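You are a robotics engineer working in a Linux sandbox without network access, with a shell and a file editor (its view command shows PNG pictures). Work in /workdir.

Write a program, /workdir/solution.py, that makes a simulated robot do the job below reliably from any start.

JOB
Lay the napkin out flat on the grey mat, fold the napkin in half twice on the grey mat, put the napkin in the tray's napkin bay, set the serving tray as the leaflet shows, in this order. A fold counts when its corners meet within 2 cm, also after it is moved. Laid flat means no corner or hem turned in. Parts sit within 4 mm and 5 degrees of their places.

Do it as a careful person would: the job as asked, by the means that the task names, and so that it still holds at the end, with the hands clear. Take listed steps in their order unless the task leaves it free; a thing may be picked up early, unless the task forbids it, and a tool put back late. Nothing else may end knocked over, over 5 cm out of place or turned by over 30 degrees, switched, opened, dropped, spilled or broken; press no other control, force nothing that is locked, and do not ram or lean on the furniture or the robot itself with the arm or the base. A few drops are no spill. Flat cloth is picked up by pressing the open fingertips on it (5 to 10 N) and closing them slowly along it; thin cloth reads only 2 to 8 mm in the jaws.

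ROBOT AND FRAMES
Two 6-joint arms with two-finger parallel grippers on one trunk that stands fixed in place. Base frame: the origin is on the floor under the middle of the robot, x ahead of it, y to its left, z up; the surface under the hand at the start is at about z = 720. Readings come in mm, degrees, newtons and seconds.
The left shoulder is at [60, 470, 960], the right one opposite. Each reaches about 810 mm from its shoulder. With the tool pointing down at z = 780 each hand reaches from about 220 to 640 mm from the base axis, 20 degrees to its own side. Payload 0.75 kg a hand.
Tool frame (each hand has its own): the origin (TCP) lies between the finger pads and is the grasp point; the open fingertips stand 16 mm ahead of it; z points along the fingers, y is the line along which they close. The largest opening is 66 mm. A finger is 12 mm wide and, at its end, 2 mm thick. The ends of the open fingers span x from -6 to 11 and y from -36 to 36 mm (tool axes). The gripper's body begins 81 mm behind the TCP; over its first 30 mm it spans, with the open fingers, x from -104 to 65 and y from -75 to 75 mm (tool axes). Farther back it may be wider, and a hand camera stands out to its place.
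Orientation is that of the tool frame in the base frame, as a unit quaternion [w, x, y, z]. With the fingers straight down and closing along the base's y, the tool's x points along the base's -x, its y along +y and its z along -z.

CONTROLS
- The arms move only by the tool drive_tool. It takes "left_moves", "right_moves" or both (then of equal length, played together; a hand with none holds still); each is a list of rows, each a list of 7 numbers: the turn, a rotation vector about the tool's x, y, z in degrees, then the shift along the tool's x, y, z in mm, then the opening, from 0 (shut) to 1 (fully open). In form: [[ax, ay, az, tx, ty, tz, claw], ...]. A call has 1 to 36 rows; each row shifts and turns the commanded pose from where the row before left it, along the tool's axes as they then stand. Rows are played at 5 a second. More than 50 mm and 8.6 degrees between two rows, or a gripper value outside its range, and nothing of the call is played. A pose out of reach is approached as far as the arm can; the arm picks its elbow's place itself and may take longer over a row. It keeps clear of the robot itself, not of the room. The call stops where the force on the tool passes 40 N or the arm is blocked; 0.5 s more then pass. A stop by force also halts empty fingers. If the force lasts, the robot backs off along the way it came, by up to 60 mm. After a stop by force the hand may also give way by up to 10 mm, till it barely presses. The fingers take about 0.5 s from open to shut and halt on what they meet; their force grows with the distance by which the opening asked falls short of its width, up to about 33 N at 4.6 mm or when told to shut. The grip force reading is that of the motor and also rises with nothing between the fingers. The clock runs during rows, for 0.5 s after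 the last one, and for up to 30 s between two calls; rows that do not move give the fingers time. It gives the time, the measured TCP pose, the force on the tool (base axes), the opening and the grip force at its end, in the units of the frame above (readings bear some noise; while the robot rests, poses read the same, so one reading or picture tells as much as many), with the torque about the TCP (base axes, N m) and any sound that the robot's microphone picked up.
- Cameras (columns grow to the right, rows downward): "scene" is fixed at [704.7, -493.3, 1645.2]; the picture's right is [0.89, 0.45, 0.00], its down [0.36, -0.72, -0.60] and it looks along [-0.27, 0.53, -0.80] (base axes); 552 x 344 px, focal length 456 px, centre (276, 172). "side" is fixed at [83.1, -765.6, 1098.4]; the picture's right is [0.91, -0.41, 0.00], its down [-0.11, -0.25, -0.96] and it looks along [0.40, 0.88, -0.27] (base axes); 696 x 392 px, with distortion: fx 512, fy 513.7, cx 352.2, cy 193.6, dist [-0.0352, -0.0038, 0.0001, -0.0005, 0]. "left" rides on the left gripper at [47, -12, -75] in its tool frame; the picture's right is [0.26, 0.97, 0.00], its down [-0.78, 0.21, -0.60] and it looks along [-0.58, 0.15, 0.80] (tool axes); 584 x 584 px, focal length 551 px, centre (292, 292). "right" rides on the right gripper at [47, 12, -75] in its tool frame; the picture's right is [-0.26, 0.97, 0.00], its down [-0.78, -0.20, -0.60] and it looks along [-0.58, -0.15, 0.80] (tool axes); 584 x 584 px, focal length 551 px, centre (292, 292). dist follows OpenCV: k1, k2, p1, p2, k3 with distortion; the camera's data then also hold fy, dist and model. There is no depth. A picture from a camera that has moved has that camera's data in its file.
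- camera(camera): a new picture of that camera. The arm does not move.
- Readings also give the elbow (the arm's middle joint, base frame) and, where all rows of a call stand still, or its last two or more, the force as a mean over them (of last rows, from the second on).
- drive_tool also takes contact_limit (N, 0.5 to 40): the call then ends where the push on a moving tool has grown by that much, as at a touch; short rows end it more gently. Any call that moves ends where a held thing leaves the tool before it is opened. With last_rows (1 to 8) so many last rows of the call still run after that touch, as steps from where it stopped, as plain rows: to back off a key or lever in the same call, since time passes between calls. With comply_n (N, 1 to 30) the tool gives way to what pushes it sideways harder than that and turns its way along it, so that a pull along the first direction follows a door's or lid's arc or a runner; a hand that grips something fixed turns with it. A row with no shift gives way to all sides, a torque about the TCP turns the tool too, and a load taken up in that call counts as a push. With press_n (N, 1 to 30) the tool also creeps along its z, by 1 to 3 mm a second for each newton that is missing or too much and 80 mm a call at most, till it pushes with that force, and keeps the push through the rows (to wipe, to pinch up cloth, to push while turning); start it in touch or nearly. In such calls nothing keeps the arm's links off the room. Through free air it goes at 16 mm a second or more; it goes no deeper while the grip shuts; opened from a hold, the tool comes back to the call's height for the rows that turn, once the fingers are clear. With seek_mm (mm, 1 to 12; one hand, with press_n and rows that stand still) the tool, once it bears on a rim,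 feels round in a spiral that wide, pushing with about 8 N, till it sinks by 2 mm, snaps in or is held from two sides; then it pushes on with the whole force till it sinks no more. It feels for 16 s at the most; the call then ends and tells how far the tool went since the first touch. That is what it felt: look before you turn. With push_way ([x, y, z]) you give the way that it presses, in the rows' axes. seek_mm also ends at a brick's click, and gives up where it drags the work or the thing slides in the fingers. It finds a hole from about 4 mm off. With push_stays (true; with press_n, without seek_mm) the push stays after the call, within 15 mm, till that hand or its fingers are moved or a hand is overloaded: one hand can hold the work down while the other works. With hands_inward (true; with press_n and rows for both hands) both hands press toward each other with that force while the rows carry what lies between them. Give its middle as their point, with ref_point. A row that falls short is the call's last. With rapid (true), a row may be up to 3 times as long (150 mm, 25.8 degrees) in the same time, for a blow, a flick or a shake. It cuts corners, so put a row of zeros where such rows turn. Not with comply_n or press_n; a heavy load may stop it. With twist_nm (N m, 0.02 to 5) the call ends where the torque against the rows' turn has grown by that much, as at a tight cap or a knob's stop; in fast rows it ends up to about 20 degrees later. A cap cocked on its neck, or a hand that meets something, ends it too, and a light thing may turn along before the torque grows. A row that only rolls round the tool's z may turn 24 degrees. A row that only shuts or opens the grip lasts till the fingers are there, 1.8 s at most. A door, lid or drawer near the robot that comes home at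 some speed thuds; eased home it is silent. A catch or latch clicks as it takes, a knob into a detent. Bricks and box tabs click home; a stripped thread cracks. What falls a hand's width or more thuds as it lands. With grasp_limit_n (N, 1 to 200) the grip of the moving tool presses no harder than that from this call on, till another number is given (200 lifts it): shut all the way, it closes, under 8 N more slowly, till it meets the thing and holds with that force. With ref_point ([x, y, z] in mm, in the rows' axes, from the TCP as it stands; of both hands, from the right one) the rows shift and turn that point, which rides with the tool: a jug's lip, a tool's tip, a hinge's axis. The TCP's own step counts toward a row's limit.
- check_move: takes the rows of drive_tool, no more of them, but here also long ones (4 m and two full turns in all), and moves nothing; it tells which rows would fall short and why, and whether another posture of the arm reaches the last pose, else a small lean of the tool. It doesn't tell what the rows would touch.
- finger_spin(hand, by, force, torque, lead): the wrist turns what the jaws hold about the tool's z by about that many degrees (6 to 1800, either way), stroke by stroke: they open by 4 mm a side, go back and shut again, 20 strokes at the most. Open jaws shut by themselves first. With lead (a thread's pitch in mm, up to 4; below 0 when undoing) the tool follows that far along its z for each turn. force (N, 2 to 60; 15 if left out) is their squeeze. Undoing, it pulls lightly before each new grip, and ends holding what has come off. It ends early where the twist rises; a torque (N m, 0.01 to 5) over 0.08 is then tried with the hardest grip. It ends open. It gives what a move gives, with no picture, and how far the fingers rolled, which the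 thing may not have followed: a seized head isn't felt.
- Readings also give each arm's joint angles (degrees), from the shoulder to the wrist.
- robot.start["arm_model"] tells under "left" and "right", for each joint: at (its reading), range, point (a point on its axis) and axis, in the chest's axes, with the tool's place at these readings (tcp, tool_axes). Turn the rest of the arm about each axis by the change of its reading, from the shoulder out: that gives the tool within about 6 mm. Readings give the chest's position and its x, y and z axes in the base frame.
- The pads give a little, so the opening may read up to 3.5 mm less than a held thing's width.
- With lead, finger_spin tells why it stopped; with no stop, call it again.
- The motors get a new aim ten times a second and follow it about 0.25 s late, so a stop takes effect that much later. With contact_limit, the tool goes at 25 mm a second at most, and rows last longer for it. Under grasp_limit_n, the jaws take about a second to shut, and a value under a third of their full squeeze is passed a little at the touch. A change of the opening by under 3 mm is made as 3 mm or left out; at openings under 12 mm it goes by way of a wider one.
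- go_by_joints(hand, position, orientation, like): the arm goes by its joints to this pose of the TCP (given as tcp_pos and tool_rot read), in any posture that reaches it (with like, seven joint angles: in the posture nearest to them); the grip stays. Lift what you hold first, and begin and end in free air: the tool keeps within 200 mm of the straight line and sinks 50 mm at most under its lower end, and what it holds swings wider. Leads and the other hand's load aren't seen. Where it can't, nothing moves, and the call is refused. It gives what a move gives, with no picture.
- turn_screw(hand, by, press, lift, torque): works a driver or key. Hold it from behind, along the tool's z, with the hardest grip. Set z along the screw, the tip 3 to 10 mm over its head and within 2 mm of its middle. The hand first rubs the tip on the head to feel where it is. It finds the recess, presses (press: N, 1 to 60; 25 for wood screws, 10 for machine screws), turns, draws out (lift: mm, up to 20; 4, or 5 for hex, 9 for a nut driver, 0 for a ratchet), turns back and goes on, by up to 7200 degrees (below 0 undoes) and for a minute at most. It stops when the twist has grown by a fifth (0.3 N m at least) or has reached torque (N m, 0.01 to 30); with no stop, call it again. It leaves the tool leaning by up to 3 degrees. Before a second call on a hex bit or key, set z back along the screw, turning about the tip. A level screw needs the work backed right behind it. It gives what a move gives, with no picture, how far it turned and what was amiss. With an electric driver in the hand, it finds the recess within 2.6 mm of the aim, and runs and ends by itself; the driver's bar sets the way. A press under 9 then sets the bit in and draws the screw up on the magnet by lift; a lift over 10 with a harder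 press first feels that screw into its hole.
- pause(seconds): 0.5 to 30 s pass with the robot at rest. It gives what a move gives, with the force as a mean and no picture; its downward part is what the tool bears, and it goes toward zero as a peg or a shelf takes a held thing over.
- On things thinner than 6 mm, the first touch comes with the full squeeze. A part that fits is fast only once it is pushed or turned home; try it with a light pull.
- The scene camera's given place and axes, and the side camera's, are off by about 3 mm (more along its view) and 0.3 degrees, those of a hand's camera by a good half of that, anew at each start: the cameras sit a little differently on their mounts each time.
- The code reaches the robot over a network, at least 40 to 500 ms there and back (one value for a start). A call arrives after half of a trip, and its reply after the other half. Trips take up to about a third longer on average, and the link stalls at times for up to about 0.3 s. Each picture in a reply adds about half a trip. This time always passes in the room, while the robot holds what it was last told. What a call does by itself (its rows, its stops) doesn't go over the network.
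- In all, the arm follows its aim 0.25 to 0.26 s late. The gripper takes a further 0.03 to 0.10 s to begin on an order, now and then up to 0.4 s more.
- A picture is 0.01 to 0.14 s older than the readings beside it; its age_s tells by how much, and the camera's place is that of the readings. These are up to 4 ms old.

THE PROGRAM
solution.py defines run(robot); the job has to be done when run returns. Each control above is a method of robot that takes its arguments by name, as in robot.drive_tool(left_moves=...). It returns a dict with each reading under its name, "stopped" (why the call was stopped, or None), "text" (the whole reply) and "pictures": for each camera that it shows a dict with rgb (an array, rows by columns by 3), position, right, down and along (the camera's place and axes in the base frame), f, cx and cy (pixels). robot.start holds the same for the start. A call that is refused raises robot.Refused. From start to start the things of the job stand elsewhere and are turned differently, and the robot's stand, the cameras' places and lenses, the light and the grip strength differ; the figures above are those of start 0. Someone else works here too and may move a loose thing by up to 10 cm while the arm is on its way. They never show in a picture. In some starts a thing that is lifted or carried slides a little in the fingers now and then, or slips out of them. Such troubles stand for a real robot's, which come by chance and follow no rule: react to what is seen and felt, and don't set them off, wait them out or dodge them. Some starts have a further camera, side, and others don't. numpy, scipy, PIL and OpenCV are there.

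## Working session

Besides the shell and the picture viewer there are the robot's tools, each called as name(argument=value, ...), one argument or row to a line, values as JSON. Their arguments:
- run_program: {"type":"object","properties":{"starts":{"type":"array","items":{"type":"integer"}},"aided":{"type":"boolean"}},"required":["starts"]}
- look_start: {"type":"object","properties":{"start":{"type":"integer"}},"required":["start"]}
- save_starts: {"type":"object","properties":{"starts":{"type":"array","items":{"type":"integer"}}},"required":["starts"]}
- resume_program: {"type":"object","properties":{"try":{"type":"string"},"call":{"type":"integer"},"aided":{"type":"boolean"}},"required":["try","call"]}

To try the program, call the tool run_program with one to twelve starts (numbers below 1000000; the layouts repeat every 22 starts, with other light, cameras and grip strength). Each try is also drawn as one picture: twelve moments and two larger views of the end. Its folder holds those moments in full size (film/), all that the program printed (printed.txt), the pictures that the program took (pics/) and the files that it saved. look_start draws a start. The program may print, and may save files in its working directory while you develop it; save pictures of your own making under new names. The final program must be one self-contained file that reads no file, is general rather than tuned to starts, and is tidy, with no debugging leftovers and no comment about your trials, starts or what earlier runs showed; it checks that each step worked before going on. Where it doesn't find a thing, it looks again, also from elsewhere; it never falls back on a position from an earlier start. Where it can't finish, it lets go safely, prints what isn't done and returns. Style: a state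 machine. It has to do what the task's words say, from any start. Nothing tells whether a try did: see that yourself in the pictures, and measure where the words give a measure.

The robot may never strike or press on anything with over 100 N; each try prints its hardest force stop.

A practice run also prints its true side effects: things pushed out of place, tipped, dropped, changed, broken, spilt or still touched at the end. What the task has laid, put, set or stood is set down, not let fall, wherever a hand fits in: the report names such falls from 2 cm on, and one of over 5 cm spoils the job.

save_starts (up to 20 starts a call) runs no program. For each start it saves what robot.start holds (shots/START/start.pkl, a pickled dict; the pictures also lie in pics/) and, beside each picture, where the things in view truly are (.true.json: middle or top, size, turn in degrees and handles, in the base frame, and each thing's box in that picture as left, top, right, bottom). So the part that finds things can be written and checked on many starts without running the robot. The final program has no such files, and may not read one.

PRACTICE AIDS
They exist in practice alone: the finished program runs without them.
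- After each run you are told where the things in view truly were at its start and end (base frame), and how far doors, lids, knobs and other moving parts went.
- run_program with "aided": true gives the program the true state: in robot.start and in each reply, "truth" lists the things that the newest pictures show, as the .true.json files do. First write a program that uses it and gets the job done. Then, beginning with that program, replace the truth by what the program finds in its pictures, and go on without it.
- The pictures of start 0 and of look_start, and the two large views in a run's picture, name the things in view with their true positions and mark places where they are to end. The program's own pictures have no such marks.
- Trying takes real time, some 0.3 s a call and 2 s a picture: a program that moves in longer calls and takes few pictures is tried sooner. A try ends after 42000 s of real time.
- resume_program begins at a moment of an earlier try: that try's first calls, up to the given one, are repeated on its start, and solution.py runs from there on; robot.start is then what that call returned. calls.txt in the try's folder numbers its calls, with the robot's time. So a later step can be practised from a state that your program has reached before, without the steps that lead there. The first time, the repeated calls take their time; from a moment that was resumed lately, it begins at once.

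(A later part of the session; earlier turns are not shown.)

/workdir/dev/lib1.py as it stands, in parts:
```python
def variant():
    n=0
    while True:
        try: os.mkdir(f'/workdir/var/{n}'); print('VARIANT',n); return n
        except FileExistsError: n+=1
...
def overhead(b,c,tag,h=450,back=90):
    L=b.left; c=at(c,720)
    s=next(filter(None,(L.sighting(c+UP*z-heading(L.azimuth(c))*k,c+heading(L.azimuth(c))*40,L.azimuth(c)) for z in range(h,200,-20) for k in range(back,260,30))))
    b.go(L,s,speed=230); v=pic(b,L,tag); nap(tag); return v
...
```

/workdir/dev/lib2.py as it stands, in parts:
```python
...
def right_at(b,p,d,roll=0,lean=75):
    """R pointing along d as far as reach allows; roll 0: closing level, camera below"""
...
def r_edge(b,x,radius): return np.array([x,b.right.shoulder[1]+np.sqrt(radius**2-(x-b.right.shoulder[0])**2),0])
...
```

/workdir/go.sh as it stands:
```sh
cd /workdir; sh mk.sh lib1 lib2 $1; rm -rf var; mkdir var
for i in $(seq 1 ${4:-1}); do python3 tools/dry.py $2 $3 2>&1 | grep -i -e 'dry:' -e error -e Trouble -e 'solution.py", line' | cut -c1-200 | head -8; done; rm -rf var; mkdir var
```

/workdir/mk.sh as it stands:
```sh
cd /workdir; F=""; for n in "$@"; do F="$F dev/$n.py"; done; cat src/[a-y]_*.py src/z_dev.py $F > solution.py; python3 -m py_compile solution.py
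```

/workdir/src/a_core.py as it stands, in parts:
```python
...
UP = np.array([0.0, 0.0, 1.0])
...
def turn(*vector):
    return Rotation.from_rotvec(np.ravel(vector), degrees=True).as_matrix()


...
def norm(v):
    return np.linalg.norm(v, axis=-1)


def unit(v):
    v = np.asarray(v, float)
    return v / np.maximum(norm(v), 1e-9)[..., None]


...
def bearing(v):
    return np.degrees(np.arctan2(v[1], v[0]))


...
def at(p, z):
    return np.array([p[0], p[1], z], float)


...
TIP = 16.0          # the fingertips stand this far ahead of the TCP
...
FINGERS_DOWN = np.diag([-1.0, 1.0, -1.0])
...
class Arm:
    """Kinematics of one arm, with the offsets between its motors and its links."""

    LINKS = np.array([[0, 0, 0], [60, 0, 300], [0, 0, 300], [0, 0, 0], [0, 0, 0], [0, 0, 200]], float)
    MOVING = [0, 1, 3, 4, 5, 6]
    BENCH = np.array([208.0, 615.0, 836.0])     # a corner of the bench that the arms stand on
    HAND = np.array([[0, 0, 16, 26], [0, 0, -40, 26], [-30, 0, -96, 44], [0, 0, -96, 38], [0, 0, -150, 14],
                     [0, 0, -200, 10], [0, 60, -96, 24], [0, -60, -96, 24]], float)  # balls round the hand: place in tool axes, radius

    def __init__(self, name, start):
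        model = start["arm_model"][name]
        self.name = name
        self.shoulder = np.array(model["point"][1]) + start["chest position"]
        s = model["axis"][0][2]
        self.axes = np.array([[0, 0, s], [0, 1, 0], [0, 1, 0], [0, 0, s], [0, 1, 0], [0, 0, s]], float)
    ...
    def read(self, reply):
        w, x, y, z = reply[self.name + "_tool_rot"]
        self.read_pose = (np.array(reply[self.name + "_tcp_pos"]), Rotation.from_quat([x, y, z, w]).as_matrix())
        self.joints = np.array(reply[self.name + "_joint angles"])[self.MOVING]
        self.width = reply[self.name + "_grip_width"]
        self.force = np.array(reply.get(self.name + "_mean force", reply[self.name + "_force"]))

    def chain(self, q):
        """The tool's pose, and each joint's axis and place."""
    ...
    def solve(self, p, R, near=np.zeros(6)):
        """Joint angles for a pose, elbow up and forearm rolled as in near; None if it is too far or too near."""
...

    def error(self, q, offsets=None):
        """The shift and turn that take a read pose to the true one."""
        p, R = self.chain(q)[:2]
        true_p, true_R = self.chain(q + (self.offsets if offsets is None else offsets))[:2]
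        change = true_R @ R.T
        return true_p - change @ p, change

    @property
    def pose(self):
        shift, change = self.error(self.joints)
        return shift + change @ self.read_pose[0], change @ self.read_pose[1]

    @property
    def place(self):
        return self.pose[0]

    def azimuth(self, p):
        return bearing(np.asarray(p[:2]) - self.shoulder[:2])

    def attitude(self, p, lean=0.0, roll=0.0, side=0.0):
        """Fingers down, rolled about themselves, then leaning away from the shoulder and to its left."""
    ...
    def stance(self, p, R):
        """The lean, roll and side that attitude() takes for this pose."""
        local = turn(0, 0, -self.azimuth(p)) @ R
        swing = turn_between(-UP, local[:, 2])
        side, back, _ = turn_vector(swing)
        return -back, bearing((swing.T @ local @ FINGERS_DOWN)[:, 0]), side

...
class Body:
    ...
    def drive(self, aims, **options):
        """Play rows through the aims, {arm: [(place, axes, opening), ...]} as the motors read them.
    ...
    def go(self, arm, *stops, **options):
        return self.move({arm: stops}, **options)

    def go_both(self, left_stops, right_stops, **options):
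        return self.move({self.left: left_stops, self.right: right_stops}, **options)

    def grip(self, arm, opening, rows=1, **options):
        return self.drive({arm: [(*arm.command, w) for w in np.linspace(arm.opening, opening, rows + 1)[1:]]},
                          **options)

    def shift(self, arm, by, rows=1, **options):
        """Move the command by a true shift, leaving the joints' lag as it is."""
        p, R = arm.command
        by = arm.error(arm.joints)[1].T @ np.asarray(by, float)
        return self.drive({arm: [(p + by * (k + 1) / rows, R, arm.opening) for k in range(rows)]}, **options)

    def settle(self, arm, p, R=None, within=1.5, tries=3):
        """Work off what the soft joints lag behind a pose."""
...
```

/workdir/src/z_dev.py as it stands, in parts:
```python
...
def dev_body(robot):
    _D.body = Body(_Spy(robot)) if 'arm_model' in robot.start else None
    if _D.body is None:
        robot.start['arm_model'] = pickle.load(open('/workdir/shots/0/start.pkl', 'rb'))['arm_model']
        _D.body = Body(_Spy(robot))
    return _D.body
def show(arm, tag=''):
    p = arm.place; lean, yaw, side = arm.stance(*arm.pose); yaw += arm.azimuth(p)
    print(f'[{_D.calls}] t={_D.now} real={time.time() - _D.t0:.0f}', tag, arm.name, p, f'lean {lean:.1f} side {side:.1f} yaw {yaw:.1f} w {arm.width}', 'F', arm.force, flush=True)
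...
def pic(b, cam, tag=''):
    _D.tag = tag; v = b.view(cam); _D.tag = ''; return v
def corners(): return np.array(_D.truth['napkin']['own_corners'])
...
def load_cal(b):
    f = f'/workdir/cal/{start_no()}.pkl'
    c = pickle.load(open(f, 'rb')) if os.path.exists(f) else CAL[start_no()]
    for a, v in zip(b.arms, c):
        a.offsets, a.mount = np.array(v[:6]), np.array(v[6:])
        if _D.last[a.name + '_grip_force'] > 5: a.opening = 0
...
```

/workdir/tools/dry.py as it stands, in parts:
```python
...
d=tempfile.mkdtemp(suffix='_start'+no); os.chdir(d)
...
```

resume_program(
  try="065_start10",
  call=125,
  aided=true,
)

```text
start 10: the program ran to its end; ended at 319 s after 54 calls; force stops 4, the hardest at 52 N; side effects: none; picture: runs/074_start10/film.png
truly, at the start (base frame, mm): napkin middle [393.0, 200.0, 747.0], its own corners [[318.0, 310.0, 727.0], [327.0, 138.0, 727.0], [386.0, 191.0, 797.0], [496.0, 282.0, 727.0]], 21% lying open; grey mat top [518.0, 570.0, 720.0], turned -90.0 degrees; tray's napkin bay top [384.0, 209.0, 726.0], turned -98.0 degrees; serving tray middle [423.0, 203.0, 730.0], turned -98.0 degrees; oil cruet middle [350.0, -143.0, 767.0], turned 151.0 degrees; yellow stopper middle [411.0, -47.0, 733.0], turned -2.0 degrees; salt pot middle [269.0, -73.0, 743.0], turned 100.0 degrees; blue lid middle [573.0, -166.0, 732.0], turned -26.0 degrees; oregano pot middle [427.0, -177.0, 743.0], turned 14.0 degrees; green lid middle [478.0, -9.0, 732.0], turned 55.0 degrees; pepper pot middle [255.0, -151.0, 743.0], turned -120.0 degrees; black lid middle [566.0, -64.0, 732.0], turned -8.0 degrees; brown carton back wall middle [368.0, -665.0, 731.0], turned to 178.0 degrees (shut 90.0, open 0.0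); brown carton back top flap middle [454.0, -665.0, 731.0], turned to 0.0 degrees (shut 90.0, open 0.0); brown carton right wall middle [368.0, -700.0, 724.0], turned to 2.0 degrees (shut 90.0, open 0.0); brown carton back bottom flap middle [281.0, -665.0, 731.0], turned to 0.0 degrees (shut 90.0, open 0.0)
truly, at the end (base frame, mm): napkin middle [449.0, 597.0, 723.0], its own corners [[263.0, 515.0, 723.0], [265.0, 512.0, 721.0], [636.0, 522.0, 721.0], [631.0, 502.0, 721.0]], 48% lying open; grey mat top [518.0, 570.0, 720.0], turned -90.0 degrees; tray's napkin bay top [384.0, 209.0, 726.0], turned -98.0 degrees; serving tray middle [423.0, 203.0, 730.0], turned -98.0 degrees; oil cruet middle [350.0, -143.0, 767.0], turned 151.0 degrees; yellow stopper middle [411.0, -47.0, 733.0], turned -2.0 degrees; salt pot middle [269.0, -73.0, 743.0], turned 100.0 degrees; blue lid middle [573.0, -166.0, 732.0], turned -26.0 degrees; oregano pot middle [427.0, -177.0, 743.0], turned 14.0 degrees; green lid middle [478.0, -9.0, 732.0], turned 55.0 degrees; pepper pot middle [255.0, -151.0, 743.0], turned -120.0 degrees; black lid middle [566.0, -64.0, 732.0], turned -8.0 degrees; olive oil tin middle [312.0, -325.0, 740.0], turned 0.0 degrees; caper jar middle [443.0, -325.0, 753.0], turned -90.0 degrees; tray leaflet middle [766.0, 28.0, 853.0], turned -89.0 degrees; sea salt box middle [533.0, -320.0, 740.0], turned -86.0 degrees
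truly, parts that move: brown carton back wall turns from 90 (shut) to 0 (open) degrees: 178 at the start, 178 to 178 on the way, 178 at the end; brown carton back top flap turns from 90 (shut) to 0 (open) degrees: 0 at the start, 0 to 0 on the way, 0 at the end; brown carton right wall turns from 90 (shut) to 0 (open) degrees: 2 at the start, 2 to 2 on the way, 2 at the end; brown carton back bottom flap turns from 90 (shut) to 0 (open) degrees: 0 at the start, 0 to 0 on the way, 0 at the end
 off [-0.19 -0.22  0.  ] tilt -0.03 F [-0.72  0.1   9.53]
   f 10 dq [1.52 1.15] moved [ 0.2  -0.14 -0.16 -0.05] off [ 0.03  0.01 -0.1 ] tilt 0.05 F [ 3.58 -0.6  22.74]
   f 10 dq [1.52 1.15] moved [ 0.1   0.06 -0.06 -0.05] off [-0.98  0.47 -0.2 ] tilt -0.03 F [-0.1  -0.43 22.29]
x 450 ratio 1.0 arm [  0.   396.13 179.7    0.     0.    -0.  ] start [ 0.74 -0.41  6.93]
   f 5 dq [0.76 0.35] moved [ 0.2  -0.24 -0.16 -0.05] off [1.06 0.08 0.1 ] tilt 0.13 F [-3.06  0.54 11.57]
   f 10 dq [1.52 0.69] moved [ 0.2  -0.24 -0.16 -0.05] off [ 1.16  0.18 -0.  ] tilt 0.13 F [-0.56 -0.01 22.39]
   STOP drive_tool stopped in row 1 (left hand): the force on the tool passed its limit at 40 N (the readings are from after the stop); the commanded pose is now the measured one
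   f 10 dq [1.52 0.69] moved [ 0.2  -0.24 -0.16  0.05] off [0.49 0.1  0.1 ] tilt -0.11 F [-2.7   1.1  22.79]
x 590 ratio 0.3 arm [  0.   534.5  257.51   0.     0.     0.  ] start [1.72 0.39 7.27]
   f 5 dq [1.03 1.65] moved [-0.24  0.64 -0.16 -0.28] off [-2.55  1.11 -0.14] tilt -0.12 F [ 6.95 -0.54 14.16]
   f 10 dq [2.06 3.3 ] moved [-0.34  0.94 -0.06 -0.58] off [-2.93  1.21 -0.24] tilt -0.12 F [11.03 -1.44 22.34]
   f 10 dq [2.06 3.3 ] moved [-0.44  1.14 -0.16 -0.48] off [-3.74  2.3  -0.34] tilt -0.12 F [ 8.77 -0.91 22.81]
   STOP drive_tool stopped in row 2 (left hand): the force on the tool passed its limit at 52 N (the readings are from after the stop); the commanded pose is now the measured one
x 590 ratio 0.6 arm [  0.   534.5  257.51   0.     0.     0.  ] start [ 0.43 -0.33  7.37]
   f 5 dq [1.03 0.83] moved [ 0.26 -0.36  0.04  0.02] off [ 0.6  -0.53 -0.14] tilt 0.04 F [-4.61  0.83 11.68]
   f 10 dq [2.06 1.65] moved [ 0.26 -0.26  0.04 -0.08] off [ 0.7  -0.46 -0.24] tilt 0.12 F [ 6.35 -0.96 22.73]
   f 10 dq [2.06 1.65] moved [ 0.16 -0.06  0.04  0.12] off [-1.15 -0.54 -0.24] tilt -0.12 F [-2.26  0.12 23.07]
   STOP drive_tool stopped in row 3 (left hand): the force on the tool passed its limit at 48 N (the readings are from after the stop); the commanded pose is now the measured one
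x 590 ratio 1.0 arm [  0.   534.5  257.51   0.     0.     0.  ] start [ 1.21 -0.13  6.37]
   f 5 dq [1.03 0.5 ] moved [ 0.16 -0.26 -0.06  0.02] off [0.61 0.29 0.06] tilt 0.12 F [ 2.58 -0.38  9.43]
   f 10 dq [2.06 0.99] moved [ 0.26 -0.26 -0.06 -0.08] off [ 0.51  0.29 -0.04] tilt 0.12 F [ 0.5  -0.06 18.14]
   f 10 dq [2.06 0.99] moved [ 0.26 -0.36 -0.06  0.12] off [ 0.16  0.19 -0.24] tilt -0.04 F [-3.26  0.46 19.35]
```

```bash
cd /workdir; python3 - <<'E'
s=open('src/a_core.py').read()
s=s.replace('''    def error(self, q, offsets=None):''','''    def yielding(self, q, newtons):
        """How far beyond a posture the soft joints must be sent to press down that hard in it."""
        p, _, axes, places = self.chain(q)
        return (np.cross(p - places, -UP) * axes).sum(1) * self.GIVE * newtons

    def error(self, q, offsets=None):''')
s=s.replace('''    MOVING = [0, 1, 3, 4, 5, 6]
''','''    MOVING = [0, 1, 3, 4, 5, 6]
    GIVE = np.array([0, 1.75, 2.1, 0, 0, 0]) * 1e-4     # degrees for each N mm
''')
s=s.replace('''    def azimuth(self, p):''','''    @property
    def tips(self):
        p, R = self.pose
        return p + R[:, 2] * TIP

    def azimuth(self, p):''')
s+='''
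    def bear(self, arm, poses, newtons):
        """Press the fingertips down through poses (place of the tips, axes, opening)."""
        aims = []
        for tips, R, opening in poses:
            q = arm.solve(tips - R[:, 2] * TIP, R, arm.joints)
            aims.append((*arm.chain(q + arm.yielding(q, newtons) - arm.offsets)[:2], opening))
        return self.drive({arm: aims})

    def touch(self, arm, spot, R, opening, within=1.5):
        """Set the fingertips down on a spot; returns the spot at the height at which they met it."""
        over, miss = spot - R[:, 2] * TIP, np.zeros(3)
        self.go(arm, (over + 50 * UP, R, opening), (over + 14 * UP, R, opening), speed=160)
        for _ in range(3):
            self.settle(arm, over + 7 * UP - miss, R, within=1.0, tries=2)
            self.bear(arm, [(spot - miss + UP * z, R, opening) for z in (4, 0, 0)], 7)
            off = at(arm.tips - spot, 0)
            if abs(off @ R[:, 1]) < within and norm(off) < 2.5 * within:
                break
            miss = miss + 0.7 * off
            self.shift(arm, 15 * UP, rows=2)
        return arm.tips

    def pinch(self, arm, spot, R, opening, newtons=9.0, within=1.5):
        """Gather flat cloth between the fingertips."""
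        spot = self.touch(arm, spot, R, opening, within)
        widths = [opening, *np.linspace(opening, 0, 2 + int(opening / 5))]
        for _ in range(3):
            if not self.bear(arm, [(spot, R, width) for width in widths], newtons):
                break
            widths = np.linspace(arm.width, 0, 2 + int(arm.width / 5))
        return spot
'''
open('src/a_core.py','w').write(s)
E
cat >> dev/lib2.py <<'E'
def pinch5(b,arm,p,R,opening,f=9):
    s=b.pinch(arm,at(p,721),R,opening,f); print('pinch5 touch',s-at(p,720),'end',arm.tips-at(p,720),'tilt',round(np.degrees(np.arcsin(arm.pose[1][2,1])),2),'w',arm.width,'F',arm.force,flush=True)
def to_right(b,H,p,low=765,below=20):
    L,R=b.arms; A=turn(0,0,-90)@turn(0,-35,0)@FINGERS_DOWN; g=H-UP*22; gp,gR=right_at(b,g,90,lean=72); z=gR[:,2]
    A0=L.pose[1]; o=A0[:,2]*TIP; B=turn(0,0,-90)@turn(0,-15,0)@FINGERS_DOWN
    way=[(at(p,745)-o,A0,None),(at(H+[0,170,0],low)-o,B,None),(at(H,low)-o,B,None)]
    b.go_both(way+[(H-A[:,2]*TIP,A,None)],[(g-z*150,gR,66),(g-z*130,gR,66),(g-z*110,gR,66),(g-z*90,gR,66)],speed=110)
    b.settle(L,H-A[:,2]*TIP,tries=1); g=tips(L)-UP*below; pic(b,'scene','a'); pic(b,R,'near!')
    b.go(R,(g-z*8,gR,66),speed=100); b.settle(R,g-z*3,tries=1); b.grip(R,0,2); show(R,'taken')
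    b.grip(L,40,2); b.go(L,(L.place+UP*60+[0,40,0],None,66))
E
cat > dev/e35.py <<'E'
def run(robot):
    b=dev_body(robot); L,R=b.arms; load_cal(b); v=variant(); pic(b,'scene'); c=corners().astype(float)
    k0=(c[0]+c[1])/2; k1=(c[2]+c[3])/2; u=unit(at(k1-k0,0)); w=np.cross(UP,u); M=(k0+k1)/2
    p=M+w*22; yaw=bearing(-w)
    pinch5(b,L,p,turn(0,0,yaw)@turn(0,-15,0)@FINGERS_DOWN,(66,50)[v],10); pic(b,'scene'); d=corners()-c; print('    moved u',(d@u).round(),'w',(d@w).round())
    to_right(b,at(r_edge(b,350,750),846),p,below=16)
    overhead(b,(380,350),'end',h=400,back=30)
E
sh go.sh e35 65 -1 2
```

```text
(no output)
```

resume_program(
  try="065_start10",
  call=125,
  aided=true,
)

```text
start 10: the program ran to its end; ended at 267 s after 18 calls; force stops 0; side effects: table napkin is still touched; picture: runs/075_start10/film.png
truly, at the start (base frame, mm): napkin middle [393.0, 200.0, 747.0], its own corners [[318.0, 310.0, 727.0], [327.0, 138.0, 727.0], [386.0, 191.0, 797.0], [496.0, 282.0, 727.0]], 21% lying open; grey mat top [518.0, 570.0, 720.0], turned -90.0 degrees; tray's napkin bay top [384.0, 209.0, 726.0], turned -98.0 degrees; serving tray middle [423.0, 203.0, 730.0], turned -98.0 degrees; oil cruet middle [350.0, -143.0, 767.0], turned 151.0 degrees; yellow stopper middle [411.0, -47.0, 733.0], turned -2.0 degrees; salt pot middle [269.0, -73.0, 743.0], turned 100.0 degrees; blue lid middle [573.0, -166.0, 732.0], turned -26.0 degrees; oregano pot middle [427.0, -177.0, 743.0], turned 14.0 degrees; green lid middle [478.0, -9.0, 732.0], turned 55.0 degrees; pepper pot middle [255.0, -151.0, 743.0], turned -120.0 degrees; black lid middle [566.0, -64.0, 732.0], turned -8.0 degrees; brown carton back wall middle [368.0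, -665.0, 731.0], turned to 178.0 degrees (shut 90.0, open 0.0); brown carton back top flap middle [454.0, -665.0, 731.0], turned to 0.0 degrees (shut 90.0, open 0.0); brown carton right wall middle [368.0, -700.0, 724.0], turned to 2.0 degrees (shut 90.0, open 0.0); brown carton back bottom flap middle [281.0, -665.0, 731.0], turned to 0.0 degrees (shut 90.0, open 0.0)
truly, at the end (base frame, mm): napkin middle [347.0, 255.0, 771.0], its own corners [[273.0, 142.0, 739.0], [286.0, 153.0, 734.0], [400.0, 182.0, 727.0], [398.0, 187.0, 728.0]], 21% lying open; grey mat top [518.0, 570.0, 720.0], turned -90.0 degrees; tray's napkin bay top [384.0, 209.0, 726.0], turned -98.0 degrees; serving tray middle [423.0, 203.0, 730.0], turned -98.0 degrees; oil cruet middle [350.0, -143.0, 767.0], turned 151.0 degrees; yellow stopper middle [411.0, -47.0, 733.0], turned -2.0 degrees; salt pot middle [269.0, -73.0, 743.0], turned 100.0 degrees; blue lid middle [573.0, -166.0, 732.0], turned -26.0 degrees; oregano pot middle [427.0, -177.0, 743.0], turned 14.0 degrees; green lid middle [478.0, -9.0, 732.0], turned 55.0 degrees; pepper pot middle [255.0, -151.0, 743.0], turned -120.0 degrees; black lid middle [566.0, -64.0, 732.0], turned -8.0 degrees
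truly, parts that move: brown carton back wall turns from 90 (shut) to 0 (open) degrees: 178 at the start, 178 to 178 on the way, 178 at the end; brown carton back top flap turns from 90 (shut) to 0 (open) degrees: 0 at the start, 0 to 0 on the way, 0 at the end; brown carton right wall turns from 90 (shut) to 0 (open) degrees: 2 at the start, 2 to 2 on the way, 2 at the end; brown carton back bottom flap turns from 90 (shut) to 0 (open) degrees: 0 at the start, 0 to 0 on the way, 0 at the end
VARIANT 0
pinch5 touch [ 0.5 -2.1  4. ] end [ 0.3 -4.7  3.9] tilt -0.25 w 3.9 F [0.8 0.9 6.6]
    moved u [ 33.  32. -34. -37.] w [-28. -27. -28. -27.]
[14] t=261.0 real=132 taken right [347.8 221.6 829.8] lean 69.7 side 17.0 yaw 81.0 w 2.8 F [-1.7 -5.   3.7]
[18] t=267.1 real=157 end NAP [[273, 142, 739], [286, 153, 734], [400, 182, 727], [398, 187, 728]] open 0.21 top 877.0 {}
```

resume_program(
  try="065_start10",
  call=125,
  aided=true,
)

```text
start 10: the program ran to its end; ended at 258 s after 18 calls; force stops 0; side effects: table napkin is still touched; picture: runs/076_start10/film.png
truly, at the start (base frame, mm): napkin middle [393.0, 200.0, 747.0], its own corners [[318.0, 310.0, 727.0], [327.0, 138.0, 727.0], [386.0, 191.0, 797.0], [496.0, 282.0, 727.0]], 21% lying open; grey mat top [518.0, 570.0, 720.0], turned -90.0 degrees; tray's napkin bay top [384.0, 209.0, 726.0], turned -98.0 degrees; serving tray middle [423.0, 203.0, 730.0], turned -98.0 degrees; oil cruet middle [350.0, -143.0, 767.0], turned 151.0 degrees; yellow stopper middle [411.0, -47.0, 733.0], turned -2.0 degrees; salt pot middle [269.0, -73.0, 743.0], turned 100.0 degrees; blue lid middle [573.0, -166.0, 732.0], turned -26.0 degrees; oregano pot middle [427.0, -177.0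, 743.0], turned 14.0 degrees; green lid middle [478.0, -9.0, 732.0], turned 55.0 degrees; pepper pot middle [255.0, -151.0, 743.0], turned -120.0 degrees; black lid middle [566.0, -64.0, 732.0], turned -8.0 degrees; brown carton back wall middle [368.0, -665.0, 731.0], turned to 178.0 degrees (shut 90.0, open 0.0); brown carton back top flap middle [454.0, -665.0, 731.0], turned to 0.0 degrees (shut 90.0, open 0.0); brown carton right wall middle [368.0, -700.0, 724.0], turned to 2.0 degrees (shut 90.0, open 0.0); brown carton back bottom flap middle [281.0, -665.0, 731.0], turned to 0.0 degrees (shut 90.0, open 0.0)
truly, at the end (base frame, mm): napkin middle [374.0, 351.0, 750.0], its own corners [[242.0, 175.0, 730.0], [242.0, 425.0, 721.0], [570.0, 493.0, 721.0], [362.0, 284.0, 727.0]], 50% lying open; grey mat top [518.0, 570.0, 720.0], turned -90.0 degrees; tray's napkin bay top [384.0, 209.0, 726.0], turned -98.0 degrees; serving tray middle [423.0, 203.0, 730.0], turned -98.0 degrees; oil cruet middle [350.0, -143.0, 767.0], turned 151.0 degrees; yellow stopper middle [411.0, -47.0, 733.0], turned -2.0 degrees; salt pot middle [269.0, -73.0, 743.0], turned 100.0 degrees; blue lid middle [573.0, -166.0, 732.0], turned -26.0 degrees; oregano pot middle [427.0, -177.0, 743.0], turned 14.0 degrees; green lid middle [478.0, -9.0, 732.0], turned 55.0 degrees; pepper pot middle [255.0, -151.0, 743.0], turned -120.0 degrees; black lid middle [566.0, -64.0, 732.0], turned -8.0 degrees
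truly, parts that move: brown carton back wall turns from 90 (shut) to 0 (open) degrees: 178 at the start, 178 to 178 on the way, 178 at the end; brown carton back top flap turns from 90 (shut) to 0 (open) degrees: 0 at the start, 0 to 0 on the way, 0 at the end; brown carton right wall turns from 90 (shut) to 0 (open) degrees: 2 at the start, 2 to 2 on the way, 2 at the end; brown carton back bottom flap turns from 90 (shut) to 0 (open) degrees: 0 at the start, 0 to 0 on the way, 0 at the end
VARIANT 1
pinch5 touch [ 0.  -2.7  4.1] end [ 0.2 -5.7  3.9] tilt -0.19 w 1.7 F [1.1 0.8 5.8]
    moved u [ 14.   0.  -9. -15.] w [-15.  -1.  -6.  -7.]
[14] t=251.2 real=85 taken right [348.  221.3 831.1] lean 69.9 side 17.0 yaw 81.0 w 2.0 F [-2.6 -6.6  4.5]
[18] t=257.8 real=110 end NAP [[242, 175, 730], [242, 425, 721], [570, 493, 721], [362, 284, 727]] open 0.5 top 863.0 {}
```

```bash
cd /workdir; python3 tools/tag.py "[75,76]" "['a','near!','end']" 400 "(150,600,130,580)" 3
```

```text
(no output)
```

View /workdir/view/m.png

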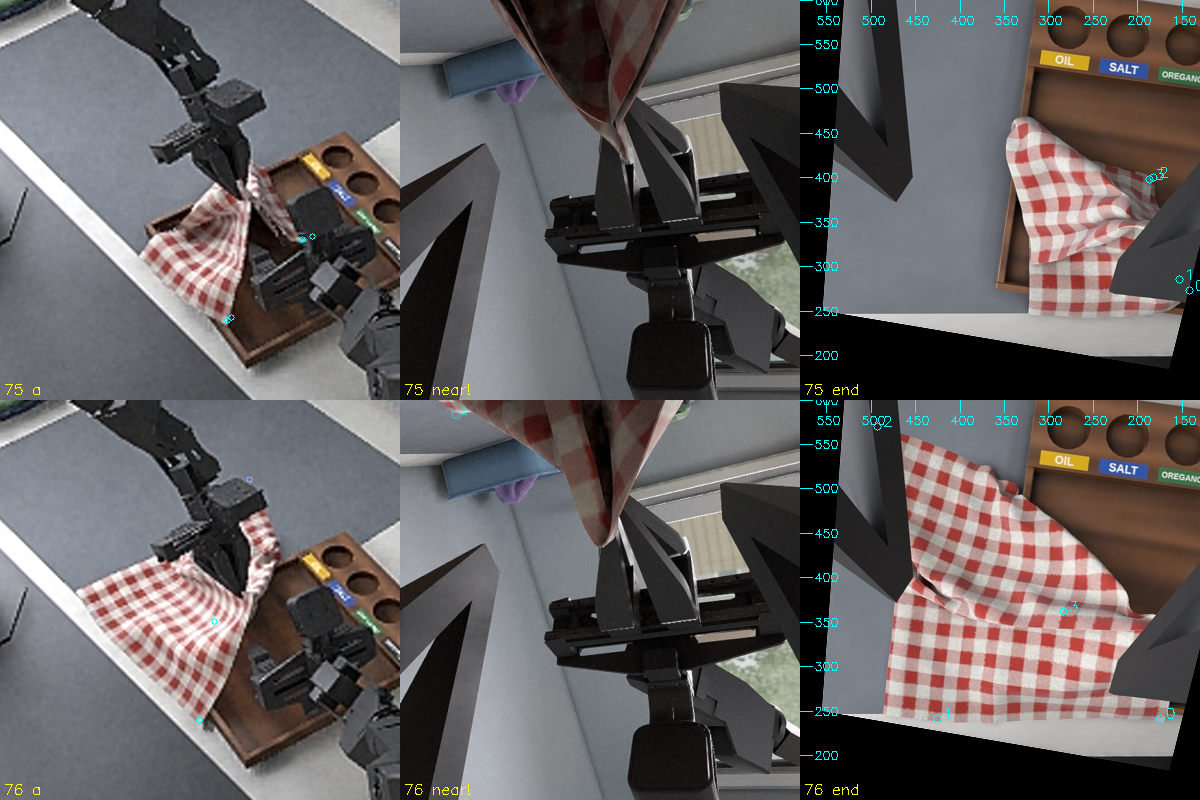

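```bash
cd /workdir; cat >> dev/lib2.py <<'E'
def to_right(b,H,p,low=756,below=17,lean=50):
    L,R=b.arms; A=turn(0,0,-90)@turn(0,-30,0)@FINGERS_DOWN; g=H-UP*below; gp,gR=right_at(b,g,90,lean=lean); z=gR[:,2]; print('R stance',R.stance(gp,gR))
    A0=L.pose[1]; o=A0[:,2]*TIP; B=turn(0,0,-90)@turn(0,-15,0)@FINGERS_DOWN; back=-unit(at(z,0))
    way=[(at(p,740)-o,A0,None),(at((H+p)/2,low)-o,B,None)]
    b.go_both(way+[(H-A[:,2]*TIP,A,None)],[(g+back*130+UP*100,gR,50),(g+back*100+UP*50,gR,50),(g+back*60+UP*20,gR,50)],speed=110)
    b.settle(L,H-A[:,2]*TIP,tries=1); g=tips(L)-UP*below; pic(b,'scene','a'); pic(b,R,'near!')
    b.go(R,(g+back*25+UP*4,gR,50),(g+back*8+UP*4,gR,50),speed=100); b.settle(R,g-z*5,tries=2); pic(b,R,'at!'); b.grip(R,0,2); show(R,'taken')
    b.grip(L,40,2); b.go(L,(L.place+UP*60+[0,40,0],None,66))
E
cat > dev/e35.py <<'E'
def run(robot):
    b=dev_body(robot); L,R=b.arms; load_cal(b); v=variant(); pic(b,'scene'); c=corners().astype(float)
    k0=(c[0]+c[1])/2; k1=(c[2]+c[3])/2; u=unit(at(k1-k0,0)); w=np.cross(UP,u); M=(k0+k1)/2
    p=M+w*22; yaw=bearing(-w)
    pinch5(b,L,p,turn(0,0,yaw)@FINGERS_DOWN,66,11); pic(b,'scene'); d=corners()-c; print('    moved u',(d@u).round(),'w',(d@w).round())
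    to_right(b,np.array([[400,130,772.],[330,205,772.]][v]),p)
    overhead(b,(400,290),'end',h=400,back=30)
E
sh go.sh e35 65 -1 2
```

```text
  File "/workdir/solution.py", line 933, in run
  File "/workdir/solution.py", line 921, in to_right
  File "/workdir/solution.py", line 883, in right_at
    if best is None: raise Trouble(f'R cannot reach {p}')
<run_path>.Trouble: R cannot reach [330. 205. 755.]
```

resume_program(
  try="065_start10",
  call=125,
  aided=true,
)

```text
start 10: the program ran to its end; ended at 274 s after 29 calls; force stops 0; side effects: table napkin is still touched; picture: runs/077_start10/film.png
truly, at the start (base frame, mm): napkin middle [393.0, 200.0, 747.0], its own corners [[318.0, 310.0, 727.0], [327.0, 138.0, 727.0], [386.0, 191.0, 797.0], [496.0, 282.0, 727.0]], 21% lying open; grey mat top [518.0, 570.0, 720.0], turned -90.0 degrees; tray's napkin bay top [384.0, 209.0, 726.0], turned -98.0 degrees; serving tray middle [423.0, 203.0, 730.0], turned -98.0 degrees; oil cruet middle [350.0, -143.0, 767.0], turned 151.0 degrees; yellow stopper middle [411.0, -47.0, 733.0], turned -2.0 degrees; salt pot middle [269.0, -73.0, 743.0], turned 100.0 degrees; blue lid middle [573.0, -166.0, 732.0], turned -26.0 degrees; oregano pot middle [427.0, -177.0, 743.0], turned 14.0 degrees; green lid middle [478.0, -9.0, 732.0], turned 55.0 degrees; pepper pot middle [255.0, -151.0, 743.0], turned -120.0 degrees; black lid middle [566.0, -64.0, 732.0], turned -8.0 degrees; brown carton back wall middle [368.0, -665.0, 731.0], turned to 178.0 degrees (shut 90.0, open 0.0); brown carton back top flap middle [454.0, -665.0, 731.0], turned to 0.0 degrees (shut 90.0, open 0.0); brown carton right wall middle [368.0, -700.0, 724.0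], turned to 2.0 degrees (shut 90.0, open 0.0); brown carton back bottom flap middle [281.0, -665.0, 731.0], turned to 0.0 degrees (shut 90.0, open 0.0)
truly, at the end (base frame, mm): napkin middle [409.0, 293.0, 733.0], its own corners [[318.0, 220.0, 727.0], [242.0, 408.0, 721.0], [606.0, 449.0, 721.0], [463.0, 260.0, 727.0]], 65% lying open; grey mat top [518.0, 570.0, 720.0], turned -90.0 degrees; tray's napkin bay top [384.0, 209.0, 726.0], turned -98.0 degrees; serving tray middle [423.0, 203.0, 730.0], turned -98.0 degrees; oil cruet middle [350.0, -143.0, 767.0], turned 151.0 degrees; yellow stopper middle [411.0, -47.0, 733.0], turned -2.0 degrees; salt pot middle [269.0, -73.0, 743.0], turned 100.0 degrees; blue lid middle [573.0, -166.0, 732.0], turned -26.0 degrees; oregano pot middle [427.0, -177.0, 743.0], turned 14.0 degrees; green lid middle [478.0, -9.0, 732.0], turned 55.0 degrees; pepper pot middle [255.0, -151.0, 743.0], turned -120.0 degrees; black lid middle [566.0, -64.0, 732.0], turned -8.0 degrees; tray leaflet middle [766.0, 28.0, 853.0], turned -89.0 degrees
truly, parts that move: brown carton back wall turns from 90 (shut) to 0 (open) degrees: 178 at the start, 178 to 178 on the way, 178 at the end; brown carton back top flap turns from 90 (shut) to 0 (open) degrees: 0 at the start, 0 to 0 on the way, 0 at the end; brown carton right wall turns from 90 (shut) to 0 (open) degrees: 2 at the start, 2 to 2 on the way, 2 at the end; brown carton back bottom flap turns from 90 (shut) to 0 (open) degrees: 0 at the start, 0 to 0 on the way, 0 at the end
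VARIANT 0
pinch5 touch [-3.   0.1  6.8] end [-7.9 -3.2  2.1] tilt -1.07 w 1.7 F [2.5 0.4 0.4]
    moved u [  4.  -4. -16. -26.] w [ -6.   1. -12. -15.]
R stance (np.float64(43.5042190039198), np.float64(29.531553511597664), np.float64(24.645140065720543))
[25] t=265.9 real=155 taken right [410.9 122.  756.5] lean 44.2 side 22.9 yaw 86.5 w 0.0 F [ 3.  -7.4  0.2]
[29] t=273.3 real=184 end NAP [[318, 220, 727], [242, 408, 721], [606, 449, 721], [463, 260, 727]] open 0.65 top 772.0 {}
```

resume_program(
  try="065_start10",
  call=125,
  aided=true,
)

```text
start 10: the program crashed; ended at 254 s after 16 calls; force stops 0; side effects: table napkin is still touched; picture: runs/078_start10/film.png
truly, at the start (base frame, mm): napkin middle [393.0, 200.0, 747.0], its own corners [[318.0, 310.0, 727.0], [327.0, 138.0, 727.0], [386.0, 191.0, 797.0], [496.0, 282.0, 727.0]], 21% lying open; grey mat top [518.0, 570.0, 720.0], turned -90.0 degrees; tray's napkin bay top [384.0, 209.0, 726.0], turned -98.0 degrees; serving tray middle [423.0, 203.0, 730.0], turned -98.0 degrees; oil cruet middle [350.0, -143.0, 767.0], turned 151.0 degrees; yellow stopper middle [411.0, -47.0, 733.0], turned -2.0 degrees; salt pot middle [269.0, -73.0, 743.0], turned 100.0 degrees; blue lid middle [573.0, -166.0, 732.0], turned -26.0 degrees; oregano pot middle [427.0, -177.0, 743.0], turned 14.0 degrees; green lid middle [478.0, -9.0, 732.0], turned 55.0 degrees; pepper pot middle [255.0, -151.0, 743.0], turned -120.0 degrees; black lid middle [566.0, -64.0, 732.0], turned -8.0 degrees; brown carton back wall middle [368.0, -665.0, 731.0], turned to 178.0 degrees (shut 90.0, open 0.0); brown carton back top flap middle [454.0, -665.0, 731.0], turned to 0.0 degrees (shut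 90.0, open 0.0); brown carton right wall middle [368.0, -700.0, 724.0], turned to 2.0 degrees (shut 90.0, open 0.0); brown carton back bottom flap middle [281.0, -665.0, 731.0], turned to 0.0 degrees (shut 90.0, open 0.0)
truly, at the end (base frame, mm): napkin middle [443.0, 592.0, 723.0], its own corners [[267.0, 509.0, 724.0], [261.0, 513.0, 721.0], [620.0, 510.0, 721.0], [605.0, 487.0, 721.0]], 47% lying open; grey mat top [518.0, 570.0, 720.0], turned -90.0 degrees; tray's napkin bay top [384.0, 209.0, 726.0], turned -98.0 degrees; serving tray middle [423.0, 203.0, 730.0], turned -98.0 degrees; oil cruet middle [350.0, -143.0, 767.0], turned 151.0 degrees; yellow stopper middle [411.0, -47.0, 733.0], turned -2.0 degrees; salt pot middle [269.0, -73.0, 743.0], turned 100.0 degrees; blue lid middle [573.0, -166.0, 732.0], turned -26.0 degrees; oregano pot middle [427.0, -177.0, 743.0], turned 14.0 degrees; green lid middle [478.0, -9.0, 732.0], turned 55.0 degrees; pepper pot middle [255.0, -151.0, 743.0], turned -120.0 degrees; black lid middle [566.0, -64.0, 732.0], turned -8.0 degrees; olive oil tin middle [312.0, -325.0, 740.0], turned 0.0 degrees; caper jar middle [443.0, -325.0, 753.0], turned -90.0 degrees; sea salt box middle [533.0, -320.0, 740.0], turned -86.0 degrees
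truly, parts that move: brown carton back wall turns from 90 (shut) to 0 (open) degrees: 178 at the start, 178 to 178 on the way, 178 at the end; brown carton back top flap turns from 90 (shut) to 0 (open) degrees: 0 at the start, 0 to 0 on the way, 0 at the end; brown carton right wall turns from 90 (shut) to 0 (open) degrees: 2 at the start, 2 to 2 on the way, 2 at the end; brown carton back bottom flap turns from 90 (shut) to 0 (open) degrees: 0 at the start, 0 to 0 on the way, 0 at the end
VARIANT 1
pinch5 touch [-3.   0.1  6.8] end [-7.9 -3.2  2.1] tilt -1.07 w 1.7 F [2.5 0.4 0.4]
    moved u [  4.  -4. -16. -26.] w [ -6.   1. -12. -15.]
Traceback (most recent call last):
  File "solution.py", line 933, in run
    to_right(b,np.array([[400,130,772.],[330,205,772.]][v]),p)
    ~~~~~~~~^^^^^^^^^^^^^^^^^^^^^^^^^^^^^^^^^^^^^^^^^^^^^^^^^^
  File "solution.py", line 921, in to_right
    L,R=b.arms; A=turn(0,0,-90)@turn(0,-30,0)@FINGERS_DOWN; g=H-UP*below; gp,gR=right_at(b,g,90,lean=lean); z=gR[:,2]; print('R stance',R.stance(gp,gR))
                                                                                ~~~~~~~~^^^^^^^^^^^^^^^^^^
  File "solution.py", line 883, in right_at
    if best is None: raise Trouble(f'R cannot reach {p}')
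                     ^^^^^^^^^^^^^^^^^^^^^^^^^^^^^^^^^^^^
<run_path>.Trouble: R cannot reach [330. 205. 755.]
```

```bash
cd /workdir; python3 tools/tag.py "[77,78]" "['a','at!','end']" 400 "(150,600,50,500)" 3
```

```text
(no output)
```

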